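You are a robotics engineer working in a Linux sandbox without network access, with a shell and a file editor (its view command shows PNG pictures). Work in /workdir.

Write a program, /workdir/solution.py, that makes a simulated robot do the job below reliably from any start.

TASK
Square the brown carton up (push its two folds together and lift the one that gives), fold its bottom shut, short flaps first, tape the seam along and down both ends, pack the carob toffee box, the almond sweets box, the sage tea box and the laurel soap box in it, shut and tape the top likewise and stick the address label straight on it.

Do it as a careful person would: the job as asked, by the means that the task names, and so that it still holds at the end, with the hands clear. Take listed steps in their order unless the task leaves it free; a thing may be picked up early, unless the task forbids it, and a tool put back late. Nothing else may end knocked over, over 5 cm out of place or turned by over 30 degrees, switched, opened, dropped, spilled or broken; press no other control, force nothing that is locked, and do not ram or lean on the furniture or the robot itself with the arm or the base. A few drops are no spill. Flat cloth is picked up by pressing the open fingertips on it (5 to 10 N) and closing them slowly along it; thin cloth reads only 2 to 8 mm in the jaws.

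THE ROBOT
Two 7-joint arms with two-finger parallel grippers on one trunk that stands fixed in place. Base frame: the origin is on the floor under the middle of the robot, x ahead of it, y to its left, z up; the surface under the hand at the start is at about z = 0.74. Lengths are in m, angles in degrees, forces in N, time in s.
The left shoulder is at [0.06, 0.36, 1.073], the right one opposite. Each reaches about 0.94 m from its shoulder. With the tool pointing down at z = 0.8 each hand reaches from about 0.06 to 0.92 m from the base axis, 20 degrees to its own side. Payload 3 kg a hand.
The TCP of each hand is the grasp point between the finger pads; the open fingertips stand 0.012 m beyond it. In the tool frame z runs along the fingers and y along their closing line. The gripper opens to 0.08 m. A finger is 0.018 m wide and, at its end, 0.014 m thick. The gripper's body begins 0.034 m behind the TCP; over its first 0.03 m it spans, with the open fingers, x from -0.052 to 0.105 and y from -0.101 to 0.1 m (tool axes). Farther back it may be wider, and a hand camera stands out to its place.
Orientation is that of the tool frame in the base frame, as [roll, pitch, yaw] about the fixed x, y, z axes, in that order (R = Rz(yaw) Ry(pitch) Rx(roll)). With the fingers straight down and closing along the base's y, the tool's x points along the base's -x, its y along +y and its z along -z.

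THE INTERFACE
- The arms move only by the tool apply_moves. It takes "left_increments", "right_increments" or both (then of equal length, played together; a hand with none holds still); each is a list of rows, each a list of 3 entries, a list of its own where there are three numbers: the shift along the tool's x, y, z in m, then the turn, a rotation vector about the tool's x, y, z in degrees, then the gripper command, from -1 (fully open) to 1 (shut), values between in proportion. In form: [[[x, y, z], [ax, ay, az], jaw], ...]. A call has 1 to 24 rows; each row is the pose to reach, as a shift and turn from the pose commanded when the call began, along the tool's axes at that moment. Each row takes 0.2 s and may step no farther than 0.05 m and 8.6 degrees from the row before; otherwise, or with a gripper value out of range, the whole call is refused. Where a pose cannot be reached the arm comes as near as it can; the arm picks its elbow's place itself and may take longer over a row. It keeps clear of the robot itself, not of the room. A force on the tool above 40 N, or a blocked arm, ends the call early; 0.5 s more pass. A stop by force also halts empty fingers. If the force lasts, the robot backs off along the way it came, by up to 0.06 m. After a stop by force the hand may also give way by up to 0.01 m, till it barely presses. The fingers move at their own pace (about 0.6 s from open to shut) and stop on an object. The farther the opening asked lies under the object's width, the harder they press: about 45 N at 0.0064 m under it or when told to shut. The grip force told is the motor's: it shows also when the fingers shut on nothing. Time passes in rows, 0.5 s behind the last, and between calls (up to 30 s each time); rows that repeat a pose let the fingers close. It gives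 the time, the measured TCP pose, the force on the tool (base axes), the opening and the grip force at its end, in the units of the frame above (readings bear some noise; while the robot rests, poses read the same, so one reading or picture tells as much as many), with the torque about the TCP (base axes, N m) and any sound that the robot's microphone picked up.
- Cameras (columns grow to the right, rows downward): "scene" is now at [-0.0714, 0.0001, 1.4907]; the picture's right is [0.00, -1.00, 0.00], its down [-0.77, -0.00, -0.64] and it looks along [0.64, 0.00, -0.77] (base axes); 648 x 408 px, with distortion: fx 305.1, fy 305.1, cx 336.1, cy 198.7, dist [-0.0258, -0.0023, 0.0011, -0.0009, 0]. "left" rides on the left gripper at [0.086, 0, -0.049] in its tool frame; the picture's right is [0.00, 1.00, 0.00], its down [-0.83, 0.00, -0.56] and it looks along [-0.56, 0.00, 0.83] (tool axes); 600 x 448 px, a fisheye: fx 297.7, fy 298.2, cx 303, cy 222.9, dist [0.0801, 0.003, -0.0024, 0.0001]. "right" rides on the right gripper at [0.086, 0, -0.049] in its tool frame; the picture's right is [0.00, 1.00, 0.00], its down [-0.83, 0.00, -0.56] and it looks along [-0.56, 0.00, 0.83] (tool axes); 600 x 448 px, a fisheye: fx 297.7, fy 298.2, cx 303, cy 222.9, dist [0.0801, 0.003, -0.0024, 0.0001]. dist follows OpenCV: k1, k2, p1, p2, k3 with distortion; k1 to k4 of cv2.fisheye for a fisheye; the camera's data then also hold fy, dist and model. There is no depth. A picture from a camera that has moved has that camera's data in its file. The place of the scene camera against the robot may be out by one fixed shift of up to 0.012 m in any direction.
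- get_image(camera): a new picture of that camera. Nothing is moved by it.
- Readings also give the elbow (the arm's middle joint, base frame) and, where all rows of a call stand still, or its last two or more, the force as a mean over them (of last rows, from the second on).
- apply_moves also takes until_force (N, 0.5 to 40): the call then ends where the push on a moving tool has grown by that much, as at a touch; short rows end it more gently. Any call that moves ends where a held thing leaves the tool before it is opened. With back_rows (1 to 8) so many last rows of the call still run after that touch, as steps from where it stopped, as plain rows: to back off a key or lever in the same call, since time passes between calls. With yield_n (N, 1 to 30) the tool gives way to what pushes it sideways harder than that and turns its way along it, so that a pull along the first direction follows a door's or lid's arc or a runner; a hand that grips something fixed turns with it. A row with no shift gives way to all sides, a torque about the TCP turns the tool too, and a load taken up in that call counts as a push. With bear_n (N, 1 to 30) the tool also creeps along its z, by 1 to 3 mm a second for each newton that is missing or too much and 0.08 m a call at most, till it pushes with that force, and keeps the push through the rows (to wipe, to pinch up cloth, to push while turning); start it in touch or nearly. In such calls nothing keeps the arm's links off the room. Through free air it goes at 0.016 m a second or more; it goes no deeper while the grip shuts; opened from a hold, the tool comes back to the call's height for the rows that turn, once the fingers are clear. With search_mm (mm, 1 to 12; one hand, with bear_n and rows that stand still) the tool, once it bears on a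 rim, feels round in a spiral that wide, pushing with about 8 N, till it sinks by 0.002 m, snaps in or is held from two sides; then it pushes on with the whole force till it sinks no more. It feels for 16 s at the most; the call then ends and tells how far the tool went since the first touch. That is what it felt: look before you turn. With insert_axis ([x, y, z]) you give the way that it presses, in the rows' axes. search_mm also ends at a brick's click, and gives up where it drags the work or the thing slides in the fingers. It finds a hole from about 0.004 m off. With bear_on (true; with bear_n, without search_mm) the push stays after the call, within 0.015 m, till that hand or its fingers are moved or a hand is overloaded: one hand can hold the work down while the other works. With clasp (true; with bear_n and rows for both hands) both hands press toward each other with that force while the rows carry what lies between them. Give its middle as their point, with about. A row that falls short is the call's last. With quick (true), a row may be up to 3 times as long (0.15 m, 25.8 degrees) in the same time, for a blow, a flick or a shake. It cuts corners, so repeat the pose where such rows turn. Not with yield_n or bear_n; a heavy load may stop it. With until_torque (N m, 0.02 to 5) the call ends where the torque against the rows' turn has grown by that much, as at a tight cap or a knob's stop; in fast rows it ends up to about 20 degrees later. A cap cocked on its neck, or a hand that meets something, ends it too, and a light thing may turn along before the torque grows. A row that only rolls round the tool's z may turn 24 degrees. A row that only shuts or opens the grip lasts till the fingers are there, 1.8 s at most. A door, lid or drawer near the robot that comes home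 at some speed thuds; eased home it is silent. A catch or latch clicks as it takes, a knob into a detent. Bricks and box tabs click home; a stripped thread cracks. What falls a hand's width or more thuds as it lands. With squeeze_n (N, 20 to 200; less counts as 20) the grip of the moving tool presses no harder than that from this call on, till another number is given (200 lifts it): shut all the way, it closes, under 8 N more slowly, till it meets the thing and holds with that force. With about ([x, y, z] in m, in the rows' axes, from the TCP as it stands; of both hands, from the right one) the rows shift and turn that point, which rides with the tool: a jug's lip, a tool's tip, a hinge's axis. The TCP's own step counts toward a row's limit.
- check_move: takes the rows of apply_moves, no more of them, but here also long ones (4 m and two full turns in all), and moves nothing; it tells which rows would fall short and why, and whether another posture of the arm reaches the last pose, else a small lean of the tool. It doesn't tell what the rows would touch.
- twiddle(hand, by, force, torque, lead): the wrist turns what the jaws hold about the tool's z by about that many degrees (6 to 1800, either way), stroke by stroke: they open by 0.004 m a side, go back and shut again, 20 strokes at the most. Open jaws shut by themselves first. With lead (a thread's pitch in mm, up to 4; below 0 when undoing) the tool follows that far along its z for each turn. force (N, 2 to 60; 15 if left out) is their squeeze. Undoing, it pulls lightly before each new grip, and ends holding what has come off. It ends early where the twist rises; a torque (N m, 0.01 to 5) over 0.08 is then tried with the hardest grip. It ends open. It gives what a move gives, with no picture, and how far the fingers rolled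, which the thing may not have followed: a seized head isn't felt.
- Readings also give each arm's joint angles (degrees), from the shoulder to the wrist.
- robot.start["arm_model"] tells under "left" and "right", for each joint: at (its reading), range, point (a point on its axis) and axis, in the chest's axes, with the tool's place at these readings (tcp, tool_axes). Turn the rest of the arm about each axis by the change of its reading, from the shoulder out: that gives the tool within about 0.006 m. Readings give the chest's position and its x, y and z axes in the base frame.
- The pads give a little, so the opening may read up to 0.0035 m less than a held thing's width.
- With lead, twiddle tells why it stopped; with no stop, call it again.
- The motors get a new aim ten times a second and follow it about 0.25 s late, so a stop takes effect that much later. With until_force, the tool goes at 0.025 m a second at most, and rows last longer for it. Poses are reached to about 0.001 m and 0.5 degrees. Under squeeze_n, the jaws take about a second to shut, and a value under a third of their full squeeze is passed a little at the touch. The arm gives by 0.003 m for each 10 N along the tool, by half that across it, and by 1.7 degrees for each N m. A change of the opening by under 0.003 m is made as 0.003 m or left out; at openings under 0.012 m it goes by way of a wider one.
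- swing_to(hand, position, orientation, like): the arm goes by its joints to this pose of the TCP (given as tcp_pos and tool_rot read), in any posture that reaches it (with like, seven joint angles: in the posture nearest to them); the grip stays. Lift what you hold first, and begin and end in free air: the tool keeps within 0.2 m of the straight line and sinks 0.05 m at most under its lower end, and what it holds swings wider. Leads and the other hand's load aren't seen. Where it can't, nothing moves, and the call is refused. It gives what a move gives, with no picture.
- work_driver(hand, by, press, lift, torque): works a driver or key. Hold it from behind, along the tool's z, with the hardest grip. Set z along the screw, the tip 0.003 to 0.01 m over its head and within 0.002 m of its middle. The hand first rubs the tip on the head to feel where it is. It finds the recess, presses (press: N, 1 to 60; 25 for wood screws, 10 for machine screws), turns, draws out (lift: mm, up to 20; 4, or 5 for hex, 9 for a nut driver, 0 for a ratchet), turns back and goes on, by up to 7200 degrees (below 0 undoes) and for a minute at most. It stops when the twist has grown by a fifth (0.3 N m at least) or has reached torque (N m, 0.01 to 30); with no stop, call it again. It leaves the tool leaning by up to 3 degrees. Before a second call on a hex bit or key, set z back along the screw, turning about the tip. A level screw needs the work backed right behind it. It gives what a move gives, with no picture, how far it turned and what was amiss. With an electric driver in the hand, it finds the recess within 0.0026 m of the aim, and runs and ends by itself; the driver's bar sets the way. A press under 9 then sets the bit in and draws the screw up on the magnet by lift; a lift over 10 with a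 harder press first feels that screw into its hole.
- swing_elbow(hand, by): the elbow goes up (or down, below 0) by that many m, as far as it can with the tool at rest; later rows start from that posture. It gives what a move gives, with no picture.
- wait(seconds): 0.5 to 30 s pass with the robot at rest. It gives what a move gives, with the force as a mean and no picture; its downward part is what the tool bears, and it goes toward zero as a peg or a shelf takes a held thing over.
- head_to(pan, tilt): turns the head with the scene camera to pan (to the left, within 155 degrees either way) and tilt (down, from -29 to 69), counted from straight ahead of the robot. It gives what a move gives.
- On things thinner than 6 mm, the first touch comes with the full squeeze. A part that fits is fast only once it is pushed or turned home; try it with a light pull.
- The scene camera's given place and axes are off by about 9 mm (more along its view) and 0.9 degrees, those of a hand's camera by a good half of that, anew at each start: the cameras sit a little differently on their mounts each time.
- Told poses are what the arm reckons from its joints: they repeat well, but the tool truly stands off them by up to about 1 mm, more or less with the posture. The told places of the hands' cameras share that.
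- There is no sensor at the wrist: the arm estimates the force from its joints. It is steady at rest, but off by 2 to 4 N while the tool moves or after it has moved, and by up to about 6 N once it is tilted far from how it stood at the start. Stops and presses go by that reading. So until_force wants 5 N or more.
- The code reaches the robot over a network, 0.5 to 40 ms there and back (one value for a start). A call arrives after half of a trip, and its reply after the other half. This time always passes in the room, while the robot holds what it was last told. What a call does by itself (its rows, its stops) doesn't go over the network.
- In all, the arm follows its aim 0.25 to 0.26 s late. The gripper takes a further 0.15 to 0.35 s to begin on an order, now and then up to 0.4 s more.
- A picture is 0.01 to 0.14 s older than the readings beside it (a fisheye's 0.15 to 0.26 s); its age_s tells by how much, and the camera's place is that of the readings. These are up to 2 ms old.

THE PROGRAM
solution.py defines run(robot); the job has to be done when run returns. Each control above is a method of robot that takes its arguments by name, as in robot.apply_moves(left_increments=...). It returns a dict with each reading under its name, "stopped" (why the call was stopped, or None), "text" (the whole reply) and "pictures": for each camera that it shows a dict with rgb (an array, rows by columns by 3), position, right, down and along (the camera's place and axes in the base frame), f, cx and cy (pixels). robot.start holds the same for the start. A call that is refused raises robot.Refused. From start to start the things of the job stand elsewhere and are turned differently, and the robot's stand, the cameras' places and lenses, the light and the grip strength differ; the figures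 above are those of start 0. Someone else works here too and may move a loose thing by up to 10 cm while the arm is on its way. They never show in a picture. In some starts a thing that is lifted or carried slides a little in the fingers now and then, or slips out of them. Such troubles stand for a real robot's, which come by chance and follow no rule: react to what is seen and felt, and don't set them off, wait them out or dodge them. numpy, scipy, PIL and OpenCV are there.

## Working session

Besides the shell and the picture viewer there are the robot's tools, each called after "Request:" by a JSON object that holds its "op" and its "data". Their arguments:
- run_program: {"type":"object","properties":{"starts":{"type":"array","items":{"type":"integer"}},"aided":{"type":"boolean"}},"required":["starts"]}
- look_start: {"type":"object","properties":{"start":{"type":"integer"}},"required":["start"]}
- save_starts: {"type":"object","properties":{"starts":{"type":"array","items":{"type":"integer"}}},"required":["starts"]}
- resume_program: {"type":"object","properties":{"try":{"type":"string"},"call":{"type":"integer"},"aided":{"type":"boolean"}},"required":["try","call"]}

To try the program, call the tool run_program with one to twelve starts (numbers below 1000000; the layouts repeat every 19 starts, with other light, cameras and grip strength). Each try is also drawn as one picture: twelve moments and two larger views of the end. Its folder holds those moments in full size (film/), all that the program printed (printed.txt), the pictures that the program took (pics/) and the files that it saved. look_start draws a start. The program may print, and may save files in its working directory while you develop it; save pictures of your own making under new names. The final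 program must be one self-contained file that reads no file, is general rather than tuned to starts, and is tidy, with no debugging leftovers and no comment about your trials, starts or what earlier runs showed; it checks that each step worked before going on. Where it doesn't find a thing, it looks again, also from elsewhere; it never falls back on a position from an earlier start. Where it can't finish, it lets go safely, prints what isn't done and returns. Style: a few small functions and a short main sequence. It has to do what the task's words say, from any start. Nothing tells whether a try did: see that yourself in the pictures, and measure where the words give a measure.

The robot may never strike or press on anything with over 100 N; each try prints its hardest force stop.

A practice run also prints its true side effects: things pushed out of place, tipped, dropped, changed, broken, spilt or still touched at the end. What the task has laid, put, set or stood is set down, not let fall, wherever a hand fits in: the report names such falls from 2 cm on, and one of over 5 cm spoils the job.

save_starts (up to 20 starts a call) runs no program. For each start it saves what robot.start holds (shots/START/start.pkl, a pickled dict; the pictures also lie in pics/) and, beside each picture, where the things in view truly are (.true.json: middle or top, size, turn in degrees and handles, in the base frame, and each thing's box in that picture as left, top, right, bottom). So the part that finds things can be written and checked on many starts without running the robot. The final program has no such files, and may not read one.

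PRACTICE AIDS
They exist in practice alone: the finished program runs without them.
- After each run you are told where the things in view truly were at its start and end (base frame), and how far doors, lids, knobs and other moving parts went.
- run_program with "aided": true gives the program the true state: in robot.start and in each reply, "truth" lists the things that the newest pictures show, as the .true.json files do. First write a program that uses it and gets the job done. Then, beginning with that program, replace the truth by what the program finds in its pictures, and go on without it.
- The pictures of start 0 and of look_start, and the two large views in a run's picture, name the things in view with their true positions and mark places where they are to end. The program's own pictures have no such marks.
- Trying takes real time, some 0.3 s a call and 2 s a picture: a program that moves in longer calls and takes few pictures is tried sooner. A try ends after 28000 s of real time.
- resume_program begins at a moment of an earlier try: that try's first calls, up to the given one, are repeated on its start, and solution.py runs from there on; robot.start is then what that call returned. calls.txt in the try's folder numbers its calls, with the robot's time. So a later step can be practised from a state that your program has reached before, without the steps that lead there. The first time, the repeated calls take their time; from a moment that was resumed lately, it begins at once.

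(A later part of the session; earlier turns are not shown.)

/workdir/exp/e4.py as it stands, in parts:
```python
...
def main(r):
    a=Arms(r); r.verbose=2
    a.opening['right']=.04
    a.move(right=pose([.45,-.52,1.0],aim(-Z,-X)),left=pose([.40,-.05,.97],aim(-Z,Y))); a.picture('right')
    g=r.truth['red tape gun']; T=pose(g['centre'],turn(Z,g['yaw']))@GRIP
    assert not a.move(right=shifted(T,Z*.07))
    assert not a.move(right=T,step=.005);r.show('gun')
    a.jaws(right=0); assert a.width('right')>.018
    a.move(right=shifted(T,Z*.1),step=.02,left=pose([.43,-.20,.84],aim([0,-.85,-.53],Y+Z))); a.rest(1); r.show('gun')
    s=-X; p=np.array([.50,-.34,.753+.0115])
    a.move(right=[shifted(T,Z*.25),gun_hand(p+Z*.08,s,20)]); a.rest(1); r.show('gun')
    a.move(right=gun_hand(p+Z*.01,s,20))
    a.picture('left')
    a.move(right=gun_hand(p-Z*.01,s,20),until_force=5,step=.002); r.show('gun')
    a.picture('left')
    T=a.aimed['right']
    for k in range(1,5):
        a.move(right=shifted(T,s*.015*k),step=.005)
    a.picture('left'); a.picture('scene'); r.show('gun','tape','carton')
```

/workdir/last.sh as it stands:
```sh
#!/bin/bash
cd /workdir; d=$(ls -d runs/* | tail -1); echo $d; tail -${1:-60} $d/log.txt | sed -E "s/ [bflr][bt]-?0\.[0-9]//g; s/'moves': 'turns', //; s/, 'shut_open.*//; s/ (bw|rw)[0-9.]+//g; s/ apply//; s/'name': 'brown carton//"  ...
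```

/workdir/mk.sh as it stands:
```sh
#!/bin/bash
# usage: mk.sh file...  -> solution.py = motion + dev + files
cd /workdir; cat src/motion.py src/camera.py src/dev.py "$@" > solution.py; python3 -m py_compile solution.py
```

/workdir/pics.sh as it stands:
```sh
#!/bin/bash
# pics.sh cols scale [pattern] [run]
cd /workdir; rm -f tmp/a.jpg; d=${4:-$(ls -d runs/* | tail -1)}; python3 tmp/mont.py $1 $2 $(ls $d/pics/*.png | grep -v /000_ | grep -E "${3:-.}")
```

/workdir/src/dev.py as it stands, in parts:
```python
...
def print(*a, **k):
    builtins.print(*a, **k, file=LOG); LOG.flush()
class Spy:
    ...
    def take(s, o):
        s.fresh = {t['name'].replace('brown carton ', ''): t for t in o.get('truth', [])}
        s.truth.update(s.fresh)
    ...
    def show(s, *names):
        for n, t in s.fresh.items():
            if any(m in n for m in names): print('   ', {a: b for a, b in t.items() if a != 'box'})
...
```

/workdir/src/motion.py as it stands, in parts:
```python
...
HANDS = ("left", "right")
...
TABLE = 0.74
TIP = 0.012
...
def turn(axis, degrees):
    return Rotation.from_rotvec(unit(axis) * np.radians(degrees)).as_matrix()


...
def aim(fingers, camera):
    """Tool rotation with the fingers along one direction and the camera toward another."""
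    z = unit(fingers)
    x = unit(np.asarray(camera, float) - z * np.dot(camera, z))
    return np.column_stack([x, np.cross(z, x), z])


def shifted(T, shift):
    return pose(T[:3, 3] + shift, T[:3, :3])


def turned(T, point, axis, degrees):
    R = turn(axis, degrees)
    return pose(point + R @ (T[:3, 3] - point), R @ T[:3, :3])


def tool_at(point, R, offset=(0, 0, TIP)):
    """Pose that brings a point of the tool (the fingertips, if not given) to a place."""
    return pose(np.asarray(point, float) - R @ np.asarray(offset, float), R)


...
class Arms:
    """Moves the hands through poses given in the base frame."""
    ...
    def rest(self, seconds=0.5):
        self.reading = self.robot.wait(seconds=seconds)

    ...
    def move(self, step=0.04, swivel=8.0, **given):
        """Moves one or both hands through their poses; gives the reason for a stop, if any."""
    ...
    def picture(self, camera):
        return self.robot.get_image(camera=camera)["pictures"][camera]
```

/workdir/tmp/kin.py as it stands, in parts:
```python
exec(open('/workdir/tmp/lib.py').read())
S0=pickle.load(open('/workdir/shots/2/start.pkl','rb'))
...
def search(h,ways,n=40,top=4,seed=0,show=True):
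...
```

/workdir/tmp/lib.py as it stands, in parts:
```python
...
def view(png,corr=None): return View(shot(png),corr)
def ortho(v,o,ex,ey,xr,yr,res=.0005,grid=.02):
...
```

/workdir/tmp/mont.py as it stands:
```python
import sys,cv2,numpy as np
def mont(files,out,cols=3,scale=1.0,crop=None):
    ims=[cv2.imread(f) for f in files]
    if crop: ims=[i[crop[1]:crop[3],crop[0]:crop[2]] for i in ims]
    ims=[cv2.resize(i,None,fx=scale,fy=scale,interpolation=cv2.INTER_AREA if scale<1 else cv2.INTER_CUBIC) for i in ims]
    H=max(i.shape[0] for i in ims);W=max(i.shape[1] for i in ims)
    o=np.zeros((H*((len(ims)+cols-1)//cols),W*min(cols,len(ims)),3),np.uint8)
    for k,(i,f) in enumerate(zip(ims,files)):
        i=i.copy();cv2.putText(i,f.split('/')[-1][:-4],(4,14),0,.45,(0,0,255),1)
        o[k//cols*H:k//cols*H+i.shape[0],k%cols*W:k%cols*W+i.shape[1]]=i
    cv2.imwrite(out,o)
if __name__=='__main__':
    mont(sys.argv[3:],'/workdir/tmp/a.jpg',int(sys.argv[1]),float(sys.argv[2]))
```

View /workdir/tmp/a.jpg

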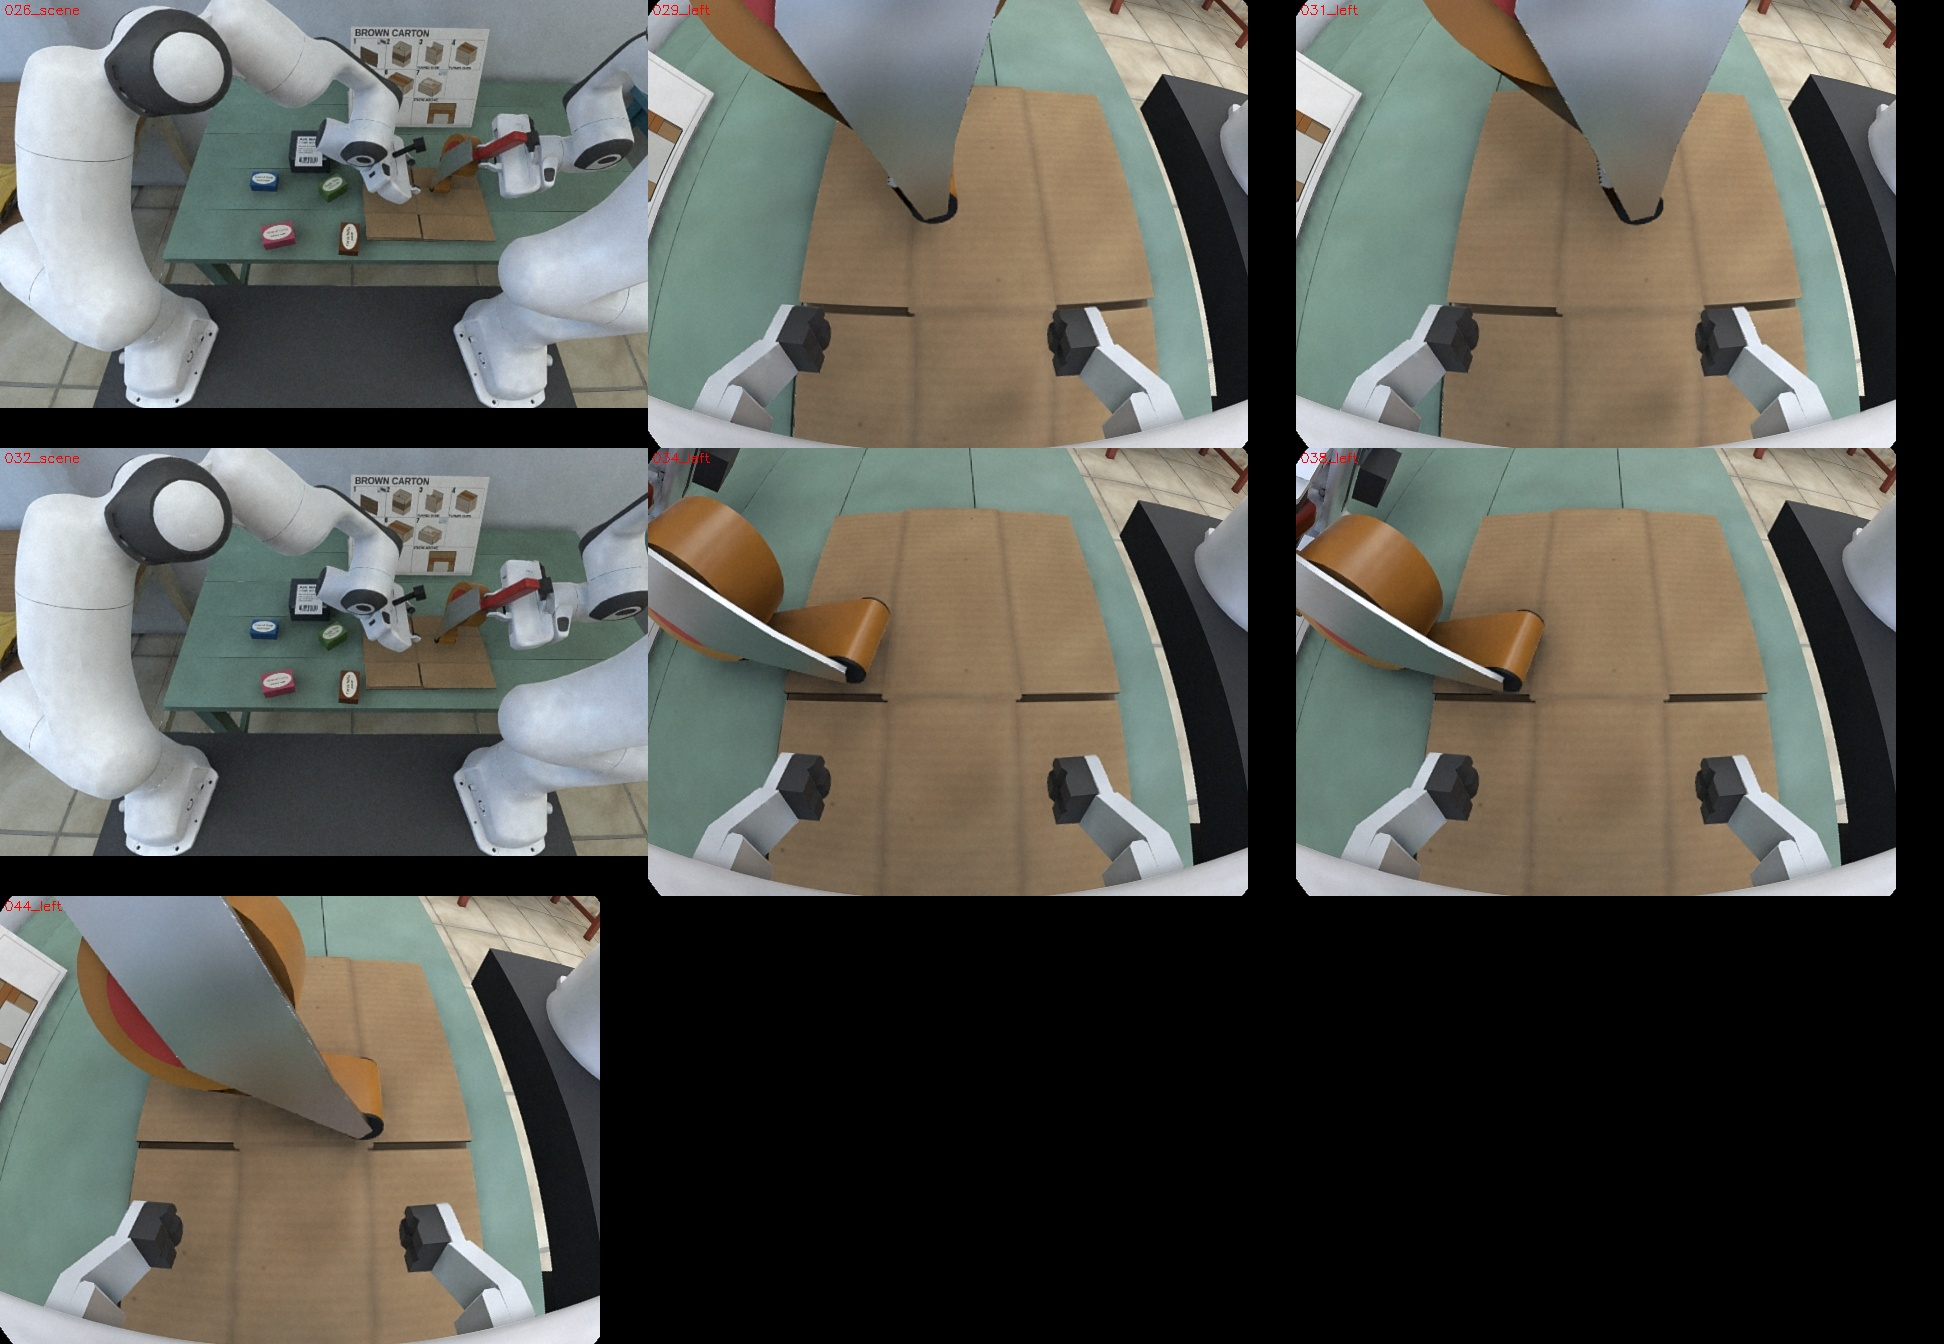

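```bash
cd /workdir
cat > tmp/t.py <<'E'
exec(open('tmp/lib.py').read())
ims=[]
for i in range(19):
    v=view(f'shots/{i}/pics/000_scene.png')
    im=ortho(v,[0,0,.74],-Y,X,(-.6,.9),(.1,1.0),res=.004,grid=.1)
    cv2.putText(im,str(i),(330,215),0,.7,(255,255,255),2); ims.append(im)
ims.append(ims[0]*0)
cv2.imwrite('tmp/a.jpg',np.vstack([np.hstack(ims[r*5:r*5+5]) for r in range(4)]))
for i in range(19):
    T={}
    for c in ('scene','left','right'):
        for t in json.load(open(f'shots/{i}/pics/000_{c}.true.json'))['things']: T[t['name']]=t
    f=lambda n:('(%.2f %.2f %4.0f)'%(*T[n]['centre'][:2],T[n]['yaw'])) if n in T else '-'
    c=T['brown carton']; m=np.array(c['centre'])+turn(Z,c['yaw'])@X*.075
    print(i,'flat mid (%.2f %.2f %4.0f)'%(*m[:2],c['yaw']),'feed',f('label feeder'),'gun',f('red tape gun'),'leaf',f('leaflet'))
E
python3 tmp/t.py
```

```text
0 flat mid (0.53 -0.30 -113) feed (0.67 -0.01 -116) gun - leaf -
1 flat mid (0.63 -0.31  -81) feed (0.69 -0.05  -91) gun (0.57 -0.59  -10) leaf -
2 flat mid (0.41 -0.25  -90) feed (0.56 0.08  -90) gun (0.44 -0.56   10) leaf (0.81 -0.25  -90)
3 flat mid (0.41 -0.25  -90) feed (0.56 0.08  -90) gun - leaf -
4 flat mid (0.41 -0.20  -90) feed (0.56 0.13  -90) gun - leaf (0.81 -0.20  -90)
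5 flat mid (0.39 -0.28  -68) feed (0.62 0.07  -79) gun (0.46 -0.53    6) leaf -
6 flat mid (0.60 -0.29  -79) feed (0.78 -0.03  -81) gun - leaf -
7 flat mid (0.51 -0.19  177) feed (0.66 0.08  -90) gun - leaf -
8 flat mid (0.45 -0.21 -119) feed - gun - leaf (0.81 -0.10  -91)
9 flat mid (0.41 -0.18  -72) feed (0.61 0.23 -101) gun (0.50 -0.41   27) leaf (0.82 -0.21  -88)
10 flat mid (0.49 -0.21  -20) feed (0.66 0.06  -74) gun (0.48 -0.52   -4) leaf -
11 flat mid (0.44 -0.21   -4) feed (0.62 0.02  -82) gun (0.44 -0.52    3) leaf (0.83 -0.23  -92)
12 flat mid (0.61 -0.26  -70) feed (0.71 0.03 -104) gun - leaf -
13 flat mid (0.47 -0.25  -68) feed (0.62 0.18  -89) gun - leaf -
14 flat mid (0.35 -0.25  -91) feed (0.57 0.08 -108) gun (0.47 -0.65   10) leaf (0.67 -0.24 -102)
15 flat mid (0.37 -0.34 -105) feed (0.61 -0.06  -90) gun (0.53 -0.62   22) leaf -
16 flat mid (0.49 -0.16   21) feed (0.52 0.30  -57) gun (0.60 -0.47   -8) leaf -
17 flat mid (0.52 -0.29  -10) feed (0.58 -0.05 -103) gun (0.51 -0.63   11) leaf -
18 flat mid (0.59 -0.31  -42) feed (0.72 0.06 -116) gun - leaf -
```

View /workdir/tmp/a.jpg

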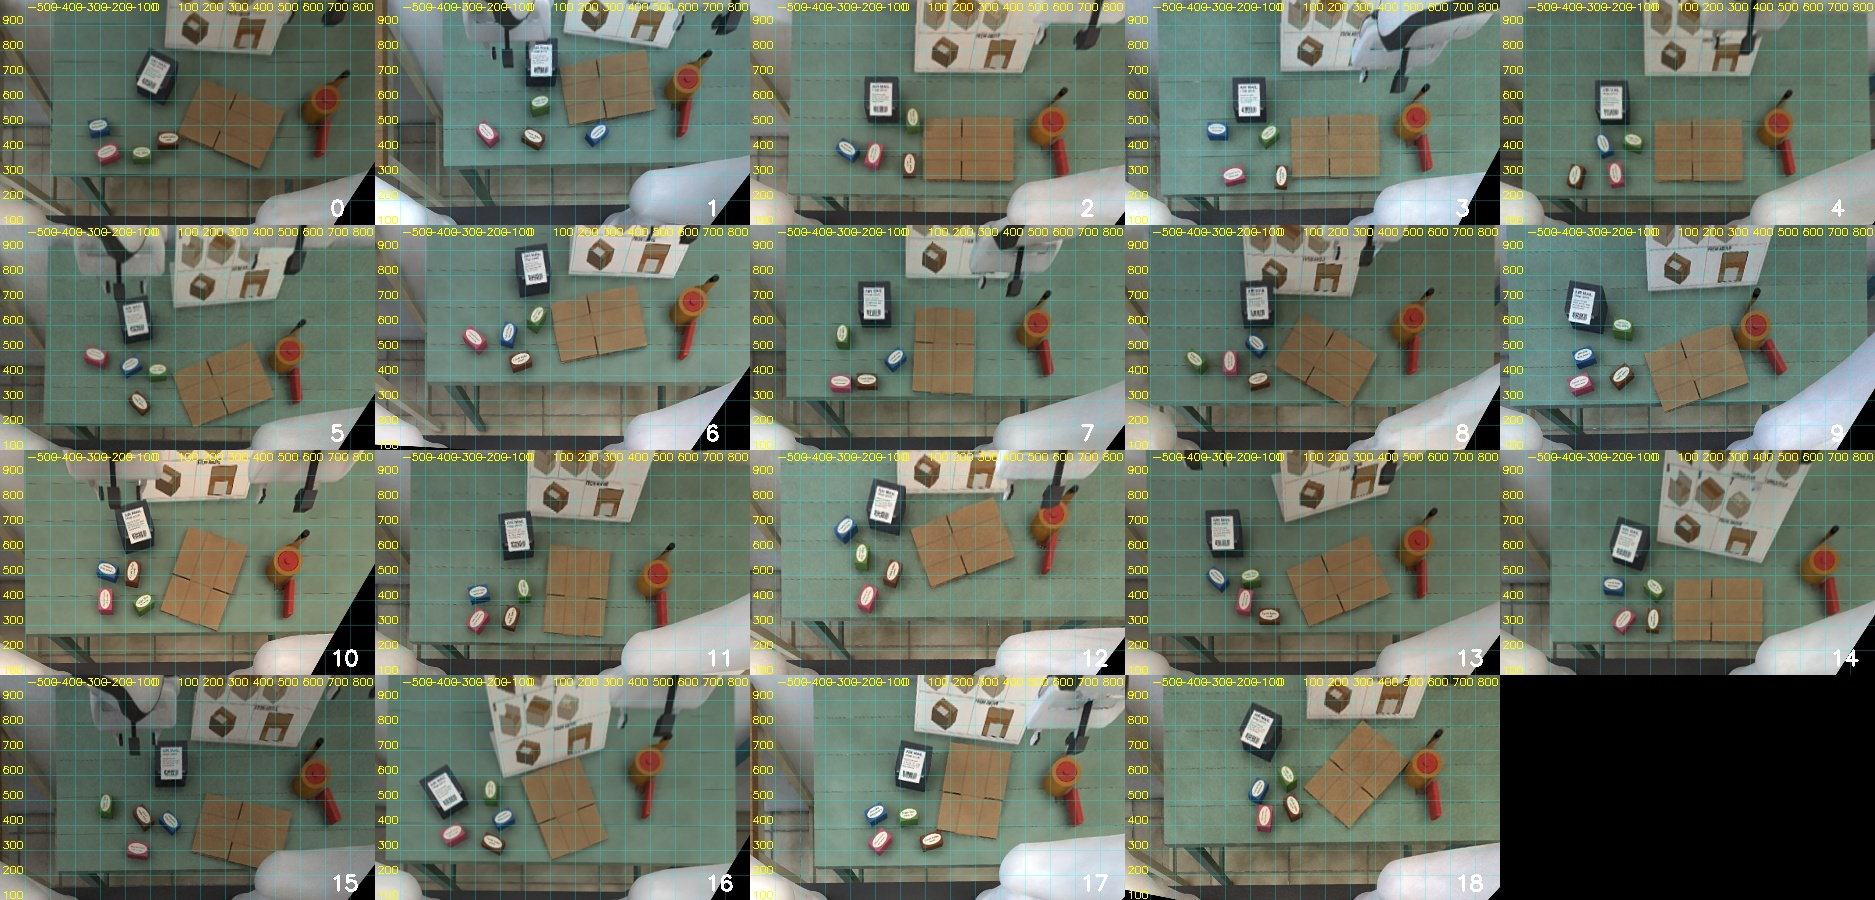

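```bash
cd /workdir
sed -n 14,20p runs/003_start4/log.txt | cut -c1-120; cat > exp/e7.py <<'E'
def groove(A,u,th,w=.04,tilt=15,push=0,press=0):
    t=np.radians(th); k=np.radians(tilt)
    off=.002+.002*np.sin(t) if th<90 else .004/np.tan(t/2)
    reach=w/np.cos(k) if th<90-tilt else w*np.sin(t+k)/np.sin(t)
    inner=A+u*(.2+.15*np.cos(t)+off-reach-push)+Z*(.008+.15*np.sin(t)-press)
    R=aim(-Z*np.cos(k)-u*np.sin(k),np.cross(u,Z))
    side=-np.sign(R[:,1]@u)
    return tool_at(inner,R,(0,side*w/2,TIP))
def stop(A,u,tilt,back=0):
    k=np.radians(tilt); R=aim(-Z*np.cos(k)+u*np.sin(k),-u)
    return tool_at(A-u*(.002+back)+Z*(.002+.018*np.sin(k)),R,(-.009,0,TIP))
def main(r):
    a=Arms(r); r.verbose=1
    c=np.array([.405,-.125,TABLE]); u=-Y; A=c-u*.1
    a.opening.update(left=.04,right=.04)
    L=stop(A,u,0,.015); R=groove(A,u,2,push=-.015,press=-.002)
    a.move(left=shifted(L,Z*.1),right=shifted(R,Z*.1))
    a.move(left=L,right=R,step=.01)
    a.move(left=stop(A,u,0),right=groove(A,u,2,press=-.002),step=.005)
    for th,push,press,tl,back in ((2,.008,-.002,0,0),(2,.016,-.002,0,0),(5,.022,-.002,0,0),(8,.022,-.001,0,0),(12,.018,0,0,0),(17,.013,0,0,0),(25,.009,0,0,0),(35,.006,0,8,0),(50,.005,0,20,0),(65,.004,0,23,0),(78,.004,.002,23,0),(85,.004,.005,23,.004),(92,.003,.006,23,.016),(98,.002,.006,23,.04)):
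        s=a.move(left=stop(A,u,tl,back),right=groove(A,u,th,push=push,press=press),step=.006); print(th)
        if s: return
    a.move(left=shifted(a.aimed['left'],-u*.1+Z*.15))
    for th in (110,122,134,144,153,140,125,110,100,90):
        s=a.move(right=groove(A,u,th,press=.005),step=.008); print(th)
        if s: return
    a.move(right=shifted(a.aimed['right'],Z*.03+u*.01),step=.005); r.show('wall','carton')
    a.move(right=shifted(a.aimed['right'],Z*.1+u*.1))
    a.picture('scene')
E
./mk.sh exp/e7.py
```

```text
sed: can't read runs/003_start4/log.txt: No such file or directory
```

```bash
cd /workdir && ls runs/003_start4; head -22 runs/003_start4/calls.txt | tr '\n' ';'
```

```text
calls.txt
film
film.png
log.pkl
pics
printed.txt
solution.py
1 1.0 s wait;2 5.0 s apply_moves;3 7.3 s apply_moves;4 11.8 s apply_moves;5 12.9 s apply_moves;6 14.0 s apply_moves;7 16.8 s apply_moves;8 18.9 s apply_moves;9 22.0 s apply_moves;10 23.1 s apply_moves;11 24.2 s apply_moves;12 26.3 s apply_moves;13 28.6 s apply_moves;14 31.8 s apply_moves;15 32.9 s apply_moves;16 34.0 s apply_moves;17 37.1 s apply_moves;18 37.1 s get_image;19 37.1 s get_image;20 37.1 s get_image;21 38.3 s apply_moves;22 39.7 s apply_moves;
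```

Request:
{"op": "resume_program", "data": {"try": "runs/003_start4", "call": 16, "aided": true}}

```text
start 4: the program ran to its end; ended at 69 s after 23 calls; force stops 1, the hardest at 48 N; side effects: pp carton back is still touched; picture: runs/021_start4/film.png
truly, at the start (base frame, m): brown carton middle [0.405, -0.125, 0.742], turned -90.0 degrees; carob toffee box middle [0.296, 0.278, 0.756], turned 166.0 degrees; brown carton inside top [0.365, -0.125, 0.818], turned -90.0 degrees; almond sweets box middle [0.301, 0.123, 0.758], turned -172.0 degrees; sage tea box middle [0.426, 0.055, 0.76], turned -107.0 degrees; laurel soap box middle [0.419, 0.171, 0.755], turned 22.0 degrees; address label middle [0.535, 0.13, 0.815], turned -90.0 degrees; brown carton back top flap middle [0.489, -0.275, 0.751], turned to 0.0 degrees (shut 90.0, open 0.0); brown carton front top flap middle [0.489, -0.125, 0.742], turned to 0.0 degrees (shut 90.0, open 0.0); brown carton back wall middle [0.405, -0.275, 0.751], turned to 178.0 degrees (shut 90.0, open 0.0); brown carton left top flap middle [0.485, -0.1, 0.748], turned to 0.0 degrees (shut 90.0, open 0.0); brown carton left wall middle [0.405, -0.1, 0.748], turned to 2.0 degrees (shut 90.0, open 0.0); leaflet middle [0.809, -0.2, 0.873], turned -90.0 degrees; brown carton back bottom flap middle [0.321, -0.275, 0.751], turned to 0.0 degrees (shut 90.0, open 0.0); label feeder middle [0.561, 0.13, 0.777], turned -90.0 degrees; brown carton front bottom flap middle [0.321, -0.125, 0.742], turned to 0.0 degrees (shut 90.0, open 0.0)
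truly, at the end (base frame, m): brown carton middle [0.407, -0.122, 0.742], turned -90.0 degrees; carob toffee box middle [0.296, 0.278, 0.756], turned 166.0 degrees; brown carton inside top [0.368, -0.122, 0.818], turned -90.0 degrees; almond sweets box middle [0.42, 0.371, 0.758], turned -180.0 degrees; sage tea box middle [0.52, 0.331, 0.76], turned 0.0 degrees; laurel soap box middle [0.62, 0.33, 0.755], turned 0.0 degrees; address label middle [0.535, 0.13, 0.815], turned -90.0 degrees; brown carton right wall middle [0.408, -0.17, 0.798], turned to 135.0 degrees (shut 90.0, open 0.0); brown carton back wall middle [0.407, -0.016, 0.851], turned to 45.0 degrees (shut 90.0, open 0.0); brown carton right bottom flap middle [0.328, -0.171, 0.798], turned to -0.0 degrees (shut 90.0, open 0.0); brown carton right top flap middle [0.487, -0.17, 0.798], turned to -0.0 degrees (shut 90.0, open 0.0); brown carton back bottom flap middle [0.323, -0.016, 0.851], turned to 0.0 degrees (shut 90.0, open 0.0); brown carton back top flap middle [0.491, -0.016, 0.851], turned to 0.0 degrees (shut 90.0, open 0.0); brown carton front bottom flap middle [0.324, -0.122, 0.742], turned to 0.4 degrees (shut 90.0, open 0.0); brown carton front top flap middle [0.491, -0.122, 0.742], turned to 0.0 degrees (shut 90.0, open 0.0); brown carton left wall middle [0.407, 0.032, 0.795], turned to 135.0 degrees (shut 90.0, open 0.0)
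truly, parts that move: brown carton back top flap turns from 90 (shut) to 0 (open) degrees: 0 at the start, 0 to 0 on the way, 0 at the end; brown carton front top flap turns from 90 (shut) to 0 (open) degrees: 0 at the start, 0 to 0 on the way, 0 at the end; brown carton back wall turns from 90 (shut) to 0 (open) degrees: 178 at the start, 45 to 178 on the way, 45 at the end; brown carton left top flap turns from 90 (shut) to 0 (open) degrees: 0 at the start, 0 to 0 on the way, 0 at the end; brown carton left wall turns from 90 (shut) to 0 (open) degrees: 2 at the start, 2 to 135 on the way, 135 at the end; brown carton back bottom flap turns from 90 (shut) to 0 (open) degrees: 0 at the start, 0 to 0 on the way, 0 at the end; brown carton front bottom flap turns from 90 (shut) to 0 (open) degrees: 0 at the start, 0 to 0.4 on the way, 0.4 at the end; brown carton left bottom flap turns from 90 (shut) to 0 (open) degrees: 0 at the start, 0 to 0 on the way, 0 at the end
```

```bash
cd /workdir && W=200 ./last.sh 80 | awk '/^#/{if(l)print l; l=$0; next} /^[0-9]+$/{l=l" <"$0; next} {if(l)print l; l=""; print}'; ./pics.sh 1 1.3 'scene'
```

```text
runs/021_start4
#1 35s wait L[0.620 0.330 0.884] F[-1.0 0.5 -2.0] w80 R[0.533 -0.232 0.993] F[1.0 -0.9 1.0] w80 lw2.0
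#2 39s L[0.406 0.001 0.855] F[0.8 -0.4 0.2] w40 R[0.405 -0.373 0.862] F[-0.8 -1.1 0.8] w40 lw2.0
#3 42s L[0.406 -0.000 0.756] F[-0.4 2.0 1.2] w40 R[0.405 -0.373 0.762] F[-0.2 -0.4 0.7] w40 lw2.0
#4 43s L[0.405 -0.015 0.756] F[0.0 3.4 0.5] w40 R[0.405 -0.358 0.762] F[-0.5 -2.9 1.2] w40 lw2.0
#5 44s L[0.406 -0.012 0.755] F[-1.0 9.3 1.7] w40 R[0.405 -0.353 0.762] F[0.1 -11.8 0.3] w41 lw2.0 <2
#6 45s L[0.406 -0.008 0.755] F[-1.2 18.2 5.2] w40 R[0.405 -0.348 0.762] F[0.2 -21.8 -0.1] w43 lw2.0 <2
#7 47s L[0.406 -0.006 0.755] F[-2.0 24.7 6.7] w40 R[0.406 -0.345 0.770] F[0.1 -26.7 0.6] w43 lw2.0 <5
#8 48s L[0.406 -0.005 0.755] F[-1.8 25.3 6.5] w40 R[0.406 -0.345 0.777] F[1.1 -27.7 0.3] w43 lw2.0 <8
#9 48s L[0.406 -0.005 0.755] F[-0.5 24.6 5.2] w40 R[0.406 -0.344 0.786] F[-0.5 -23.6 0.3] w43 lw2.0 <12
#10 50s L[0.407 -0.006 0.755] F[0.1 22.9 6.4] w40 R[0.405 -0.345 0.799] F[-0.5 -18.7 0.9] w42 lw2.0 <17
#11 51s L[0.407 -0.006 0.755] F[0.0 22.7 6.7] w40 R[0.405 -0.342 0.818] F[-0.4 -19.9 2.6] w42 lw2.0 <25
#12 52s L[0.406 -0.003 0.754] F[-0.2 25.1 -2.0] w40 R[0.406 -0.334 0.843] F[1.6 -30.1 7.5] w43 lw2.0 <35
#13 54s L[0.405 -0.010 0.756] F[1.2 5.6 -2.1] w40 R[0.406 -0.302 0.871] F[-0.9 -5.2 3.2] w41 lw52.1 <50
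#14 56s L[0.406 -0.010 0.757] F[-0.3 4.9 -2.6] w40 R[0.406 -0.270 0.892] F[-1.2 -4.5 3.2] w41 lw68.1 <65
#15 58s L[0.406 -0.007 0.757] F[-0.2 9.5 -2.2] w40 R[0.406 -0.240 0.902] F[-0.8 -10.6 8.8] w41 lw80.2 <78
#16 59s L[0.406 -0.003 0.757] F[0.2 10.8 -2.6] w40 R[0.407 -0.223 0.904] F[-2.2 -10.3 14.8] w42 lw89.6 <85
#17 60s L[0.406 0.007 0.756] F[0.0 4.2 -1.5] w40 R[0.407 -0.206 0.904] F[-0.7 -5.6 15.1] w41 lw96.5 <92
#18 61s L[0.406 0.028 0.758] F[0.7 -0.1 0.8] w40 R[0.406 -0.191 0.900] F[-1.7 -3.8 8.2] w41 lw101.5 <98
#19 64s L[0.406 0.128 0.907] F[-2.3 0.2 -0.6] w40 lw101.5
#20 66s R[0.406 -0.163 0.892] F[-0.5 -0.2 4.4] w41 lw112.9 <110
#21 67s R[0.406 -0.138 0.877] F[0.3 -2.3 3.2] w40 lw124.8 <122
#22 68s R[0.406 -0.117 0.860] F[-1.9 -7.0 8.9] w40 lw135.0 <134
#23 69s R[0.407 -0.112 0.860] F[-0.2 -1.0 3.2] w41 lw135.0 stopped in row 3 (right hand): the force on the tool passed its limit at 48 N (the readings are from after the stop); the commande <144
END 23ls: cannot access 'runs/021_start4/pics/*.png': No such file or directory
Traceback (most recent call last):
  File "/workdir/tmp/mont.py", line 13, in <module>
    mont(sys.argv[3:],'/workdir/tmp/a.jpg',int(sys.argv[1]),float(sys.argv[2]))
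    ~~~~^^^^^^^^^^^^^^^^^^^^^^^^^^^^^^^^^^^^^^^^^^^^^^^^^^^^^^^^^^^^^^^^^^^^^^^
  File "/workdir/tmp/mont.py", line 6, in mont
    H=max(i.shape[0] for i in ims);W=max(i.shape[1] for i in ims)
ValueError: max() iterable argument is empty
```

```bash
cd /workdir
sed -n '1,/^def main/p' exp/e7.py | head -n -1 > exp/open.py; cat > exp/e8.py <<'E'
def main(r):
    a=Arms(r); r.verbose=1
    c=np.array([.407,-.122,TABLE]); u=-Y; A=c-u*.1
    a.opening.update(left=.04,right=.04)
    for dwell in (0,20,0):
        for th in (134,):
            a.move(right=[groove(A,u,t,press=.004) for t in ((85,100,115,125,132) if r.n>3 else (132,))],step=.008)
        if dwell: a.rest(dwell)
        a.move(right=[groove(A,u,t,press=.003) for t in (120,105,90,78)],step=.008)
        a.move(right=shifted(a.aimed['right'],Z*.006+u*.02),step=.005); a.rest(1); r.show('wall')
        a.move(right=groove(A,u,76,press=.006),step=.005)
    a.move(right=shifted(a.aimed['right'],Z*.1+u*.1))
    a.picture('scene')
E
./mk.sh exp/open.py exp/e8.py
```

```text
(no output)
```

Request:
{"op": "resume_program", "data": {"try": "runs/021_start4", "call": 38, "aided": true}}

```text
start 4: the program ran to its end; ended at 126 s after 19 calls; force stops 0; side effects: none; picture: runs/022_start4/film.png
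truly, at the start (base frame, m): brown carton middle [0.405, -0.125, 0.742], turned -90.0 degrees; carob toffee box middle [0.296, 0.278, 0.756], turned 166.0 degrees; brown carton inside top [0.365, -0.125, 0.818], turned -90.0 degrees; almond sweets box middle [0.301, 0.123, 0.758], turned -172.0 degrees; sage tea box middle [0.426, 0.055, 0.76], turned -107.0 degrees; laurel soap box middle [0.419, 0.171, 0.755], turned 22.0 degrees; address label middle [0.535, 0.13, 0.815], turned -90.0 degrees; brown carton back top flap middle [0.489, -0.275, 0.751], turned to 0.0 degrees (shut 90.0, open 0.0); brown carton front top flap middle [0.489, -0.125, 0.742], turned to 0.0 degrees (shut 90.0, open 0.0); brown carton back wall middle [0.405, -0.275, 0.751], turned to 178.0 degrees (shut 90.0, open 0.0); brown carton left top flap middle [0.485, -0.1, 0.748], turned to 0.0 degrees (shut 90.0, open 0.0); brown carton left wall middle [0.405, -0.1, 0.748], turned to 2.0 degrees (shut 90.0, open 0.0); leaflet middle [0.809, -0.2, 0.873], turned -90.0 degrees; brown carton back bottom flap middle [0.321, -0.275, 0.751], turned to 0.0 degrees (shut 90.0, open 0.0); label feeder middle [0.561, 0.13, 0.777], turned -90.0 degrees; brown carton front bottom flap middle [0.321, -0.125, 0.742], turned to 0.0 degrees (shut 90.0, open 0.0)
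truly, at the end (base frame, m): brown carton middle [0.41, -0.13, 0.742], turned -89.0 degrees; carob toffee box middle [0.296, 0.278, 0.756], turned 166.0 degrees; almond sweets box middle [0.42, 0.371, 0.758], turned -180.0 degrees; sage tea box middle [0.52, 0.331, 0.76], turned 0.0 degrees; laurel soap box middle [0.62, 0.33, 0.755], turned 0.0 degrees; address label middle [0.535, 0.13, 0.815], turned -90.0 degrees; brown carton left wall middle [0.408, -0.039, 0.818], turned to 81.5 degrees (shut 90.0, open 0.0); brown carton right wall middle [0.411, -0.243, 0.818], turned to 81.5 degrees (shut 90.0, open 0.0); label feeder middle [0.561, 0.13, 0.777], turned -90.0 degrees; brown carton left top flap middle [0.488, -0.038, 0.818], turned to -0.0 degrees (shut 90.0, open 0.0); brown carton left bottom flap middle [0.328, -0.04, 0.818], turned to -0.0 degrees (shut 90.0, open 0.0); brown carton right bottom flap middle [0.331, -0.244, 0.817], turned to 0.0 degrees (shut 90.0, open 0.0); brown carton back wall middle [0.41, -0.152, 0.894], turned to 98.5 degrees (shut 90.0, open 0.0); brown carton right top flap middle [0.491, -0.242, 0.817], turned to 0.0 degrees (shut 90.0, open 0.0); brown carton back bottom flap middle [0.326, -0.153, 0.894], turned to 0.0 degrees (shut 90.0, open 0.0); brown carton back top flap middle [0.494, -0.151, 0.894], turned to 0.0 degrees (shut 90.0, open 0.0)
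truly, parts that move: brown carton back top flap turns from 90 (shut) to 0 (open) degrees: 0 at the start, 0 to 0 on the way, 0 at the end; brown carton front top flap turns from 90 (shut) to 0 (open) degrees: 0 at the start, 0 to 0.3 on the way, 0.2 at the end; brown carton back wall turns from 90 (shut) to 0 (open) degrees: 178 at the start, 45 to 178 on the way, 98.5 at the end; brown carton left top flap turns from 90 (shut) to 0 (open) degrees: 0 at the start, 0 to 0 on the way, -0 at the end; brown carton left wall turns from 90 (shut) to 0 (open) degrees: 2 at the start, 2 to 135 on the way, 81.5 at the end; brown carton back bottom flap turns from 90 (shut) to 0 (open) degrees: 0 at the start, 0 to 0 on the way, 0 at the end; brown carton front bottom flap turns from 90 (shut) to 0 (open) degrees: 0 at the start, 0 to 0.4 on the way, 0.4 at the end; brown carton left bottom flap turns from 90 (shut) to 0 (open) degrees: 0 at the start, 0 to 0 on the way, -0 at the end
```

```bash
cd /workdir && W=170 ./last.sh 80 | grep -v "back wall\|right wall"; ./pics.sh 1 1.3 'scene'
```

```text
runs/022_start4
#1 69s wait L[0.406 0.128 0.907] F[-2.1 0.2 -0.6] w40 R[0.406 -0.117 0.860] F[-1.7 -6.3 8.3] w40 lw135.0
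#2 70s R[0.407 -0.116 0.860] F[-1.7 -3.2 2.2] w40 lw135.0
#3 74s R[0.407 -0.239 0.902] F[-5.6 -1.7 18.9] w41 lw83.6
#4 76s R[0.407 -0.258 0.902] F[-0.2 -0.6 0.1] w40 lw77.6
#5 77s wait L[0.406 0.128 0.907] F[-2.3 0.3 -0.5] w40 R[0.407 -0.258 0.901] F[-0.3 -0.7 0.1] w40 lw77.6
    { left wall', 'centre': [0.407, -0.041, 0.817], 'axis': [-1.0, -0.01, 0.0], 'pivot': [0.407, -0.059, 0.89], 'now': 77.6
#6 78s R[0.407 -0.244 0.902] F[-8.5 -4.6 27.3] w41 lw83.0
#7 83s R[0.407 -0.116 0.860] F[-1.3 -2.3 3.4] w40 lw135.0
#8 104s wait L[0.406 0.129 0.907] F[-2.0 0.3 -0.3] w40 R[0.407 -0.116 0.860] F[-0.4 -1.2 0.8] w40 lw135.0
#9 108s R[0.408 -0.239 0.902] F[-3.6 -1.9 16.3] w41 lw84.6
#10 109s R[0.407 -0.258 0.902] F[-1.5 -0.5 0.4] w40 lw78.1
#11 111s wait L[0.406 0.129 0.907] F[-2.0 0.1 -0.3] w40 R[0.407 -0.258 0.902] F[-1.5 -0.6 0.4] w40 lw78.1
    { left wall', 'centre': [0.407, -0.043, 0.817], 'axis': [-1.0, -0.01, 0.0], 'pivot': [0.407, -0.06, 0.89], 'now': 78.1
#12 112s R[0.407 -0.243 0.902] F[-9.2 -5.8 28.2] w41 lw83.3
#13 116s R[0.406 -0.116 0.860] F[-1.2 -2.7 4.5] w40 lw135.0
#14 120s R[0.408 -0.239 0.902] F[-2.3 -3.3 16.9] w41 lw84.6
#15 122s R[0.407 -0.258 0.901] F[-1.2 -0.8 0.8] w40 lw78.5
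#16 124s wait L[0.406 0.129 0.907] F[-1.1 0.6 -0.4] w40 R[0.407 -0.258 0.901] F[-1.3 -0.8 0.9] w40 lw78.5
    { left wall', 'centre': [0.408, -0.043, 0.818], 'axis': [-1.0, -0.02, 0.0], 'pivot': [0.408, -0.06, 0.891], 'now': 78.5
#17 125s R[0.407 -0.244 0.902] F[-7.5 -5.3 29.5] w41 lw84.2
#18 126s R[0.407 -0.343 0.992] F[-1.5 -1.3 -0.5] w40 lw81.5
#19 pic scene lw81.5
END 19
```

```bash
cd /workdir
cat > exp/clasp.py <<'E'
def clasp_poses(centre,s,lean,gapw,tilt=35):
    """s: unit from right hand to left hand; lean: deg about s (positive = wrists away from robot)"""
    out={}; k=np.radians(tilt)
    for h,g in (('left',1),('right',-1)):
        R=aim(-Z*np.cos(k)-g*s*np.sin(k),g*s)
        out[h]=turned(tool_at(centre+g*s*(.104+gapw),R,(-.009,0,TIP)),centre,s,lean)
    return out
E
cat > tmp/t.py <<'E'
exec(open('tmp/kin.py').read()); exec(open('exp/clasp.py').read())
for c in ([.41,-.14],[.47,-.2],[.38,-.25],[.52,-.25]):
  for l0 in (-45,-30):
    print(c,l0)
    for h in HANDS:
        w=[clasp_poses(np.array([*c,z]),Y,l,0)[h] for z,l in ((.82,l0),(.9,l0),(.9,l0+45),(.9,l0+90),(.865,l0+90))]
        search(h,w,n=15,top=2)
E
python3 tmp/t.py
```

```text
[0.41, -0.14] -45
   [ 138.   76.  -67.  142.  164.   43. -150.] -> [ 88.  46. -63. 121.  85.  98. -93.] margin 0 j5 err 0.000 elbow 1.12
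   [ -32.   57.   66.  143. -163.   45.   53.] -> [-42.  79.  74. 126. -31.  49. -25.] margin 1 j5 err 0.000 elbow 1.11
   [ -83.  -34.  104.  169.  143.   70. -207.] -> [-59.  28.  57. 138.  16.  67. -83.] margin 1 j4 err 0.000 elbow 1.32
   [-101.   79.   55.  155. -159.   15.  -14.] -> [ -32.   54.   37.  137. -163.  -33.   92.] margin 0 j6 err 0.240 elbow 1.09
[0.41, -0.14] -30
   [  77.   23.  -27.  135.  158.   22. -199.] -> [ 46.  33. -18. 115.  66.  88. -81.] margin 6 j5 err 0.000 elbow 1.30
   [ -21.   43.   58.  135. -157.   22.   71.] -> [ -10.   67.   45.  124. -148.  -31.  105.] margin 2 j6 err 0.250 elbow 1.14
   [  46.    5.  -36.  162.  122.   38. -206.] -> [  30.   28.  -32.  126.   42.   97. -100.] margin 3 j7 err 0.000 elbow 1.32
   [   5.    4.    4.  161.  122.   36. -208.] -> [ -3.  24.   1. 128.  33.  89. -92.] margin 1 j7 err 0.000 elbow 1.34
[0.47, -0.2] -45
   [ 112.   55.  -58.  124.  163.   31. -177.] -> [ 67.  43. -40. 104.  77.  88. -84.] margin 1 j5 err 0.000 elbow 1.22
   [ -66.  -57.  121.  125.  162.   32. -173.] -> [-112.  -44.  138.  104.   79.   89.  -84.] margin 2 j5 err 0.000 elbow 1.21
   [-105.  -39.  108.  160.  131.   76. -206.] -> [-129.  -48.  116.  119.   56.  107. -122.] margin 3 j7 err 0.000 elbow 1.26
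   [  73.   36.  -71.  160.  129.   74. -208.] -> [  49.   46.  -62.  119.   54.  105. -120.] margin 1 j7 err 0.000 elbow 1.27
[0.47, -0.2] -30
   [  78.   33.  -28.  119.  146.   19. -182.] -> [ 42.  43. -14.  96.  66.  90. -73.] margin 18 j5 err 0.000 elbow 1.25
   [  -8.   47.   48.  118. -149.   16.   65.] -> [  -7.   71.   45.  118. -150.  -33.  106.] margin 0 j6 err 0.300 elbow 1.12
   [  39.   13.  -40.  154.  108.   45. -199.] -> [  24.   39.  -36.  112.   41.  106. -103.] margin 10 j7 err 0.000 elbow 1.28
   [   8.   10.   -9.  153.  106.   39. -201.] -> [  1.  32. -10. 113.  31.  99. -95.] margin 8 j7 err 0.000 elbow 1.30
[0.38, -0.25] -45
   [   2.   43.   53.  130. -152.   43.   71.] -> [-25.  80.  73. 118. -31.  41. -19.] margin 12 j5 err 0.000 elbow 1.11
   [ 135.   73.  -65.  125.  160.   26. -148.] -> [ 87.  42. -50. 113.  88.  86. -83.] margin 4 j5 err 0.000 elbow 1.13
   [  62.  -72. -105.  173.   50.  -18. -209.] -> [   5.   15.  -20.  138.   28.   81. -110.] margin 0 j4 err 0.011 elbow 1.15
   [  69.  -65. -128.  151. -158.   -6.  -17.] -> [ 145.  -51. -155.  143. -163.  -33.   77.] margin 0 j6 err 0.271 elbow 1.16
[0.38, -0.25] -30
   [ -68.  -43.  131.  123.  149.   20. -162.] -> [-115.  -40.  151.  107.   80.   90.  -75.] margin 13 j3 err 0.000 elbow 1.27
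   [  92.   34.  -31.  120.  163.   14. -189.] -> [ 29.  37.  13. 109.  61.  71. -70.] margin 1 j5 err 0.000 elbow 1.28
   [ -11.    1.   -3.  166.   98.   42. -207.] -> [-19.  23.   4. 130.  21.  91. -97.] margin 2 j4 err 0.000 elbow 1.34
   [  56.    4.  -69.  166.   99.   45. -207.] -> [  10.   25.  -25.  129.   28.   95. -105.] margin 0 j4 err 0.000 elbow 1.33
[0.52, -0.25] -45
   [ -81.  -56.  129.  109.  158.   24. -177.] -> [-125.  -50.  152.   86.   74.   86.  -76.] margin 6 j5 err 0.000 elbow 1.21
   [  95.   52.  -46.  108.  160.   23. -184.] -> [ 50.  48. -21.  86.  69.  83. -75.] margin 4 j5 err 0.000 elbow 1.22
   [  60.   42.  -68.  150.  124.   79. -206.] -> [  40.   56.  -63.  106.   56.  114. -123.] margin 3 j7 err 0.000 elbow 1.22
   [-125.  -36.  116.  150.  121.   73. -209.] -> [-143.  -51.  121.  106.   53.  110. -121.] margin 0 j7 err 0.000 elbow 1.24
[0.52, -0.25] -30
   [  76.   42.  -26.  106.  133.   16. -166.] -> [ 42.  55. -15.  77.  69.  94. -65.] margin 31 j5 err 0.000 elbow 1.20
   [   0.   53.   43.  104. -136.   12.   51.] -> [-13.  86.  72.  81. -13.  70. -29.] margin 13 j2 err 0.000 elbow 1.08
   [  93.  -52. -117.  153.  -11.   -3. -125.] -> [ 126.  -54. -131.  100.   -1.   97.  -67.] margin 17 j4 err 0.000 elbow 1.21
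   [  32.   20.  -41.  145.  100.   51. -194.] -> [  19.   48.  -38.   97.   41.  115. -105.] margin 15 j7 err 0.000 elbow 1.25
```

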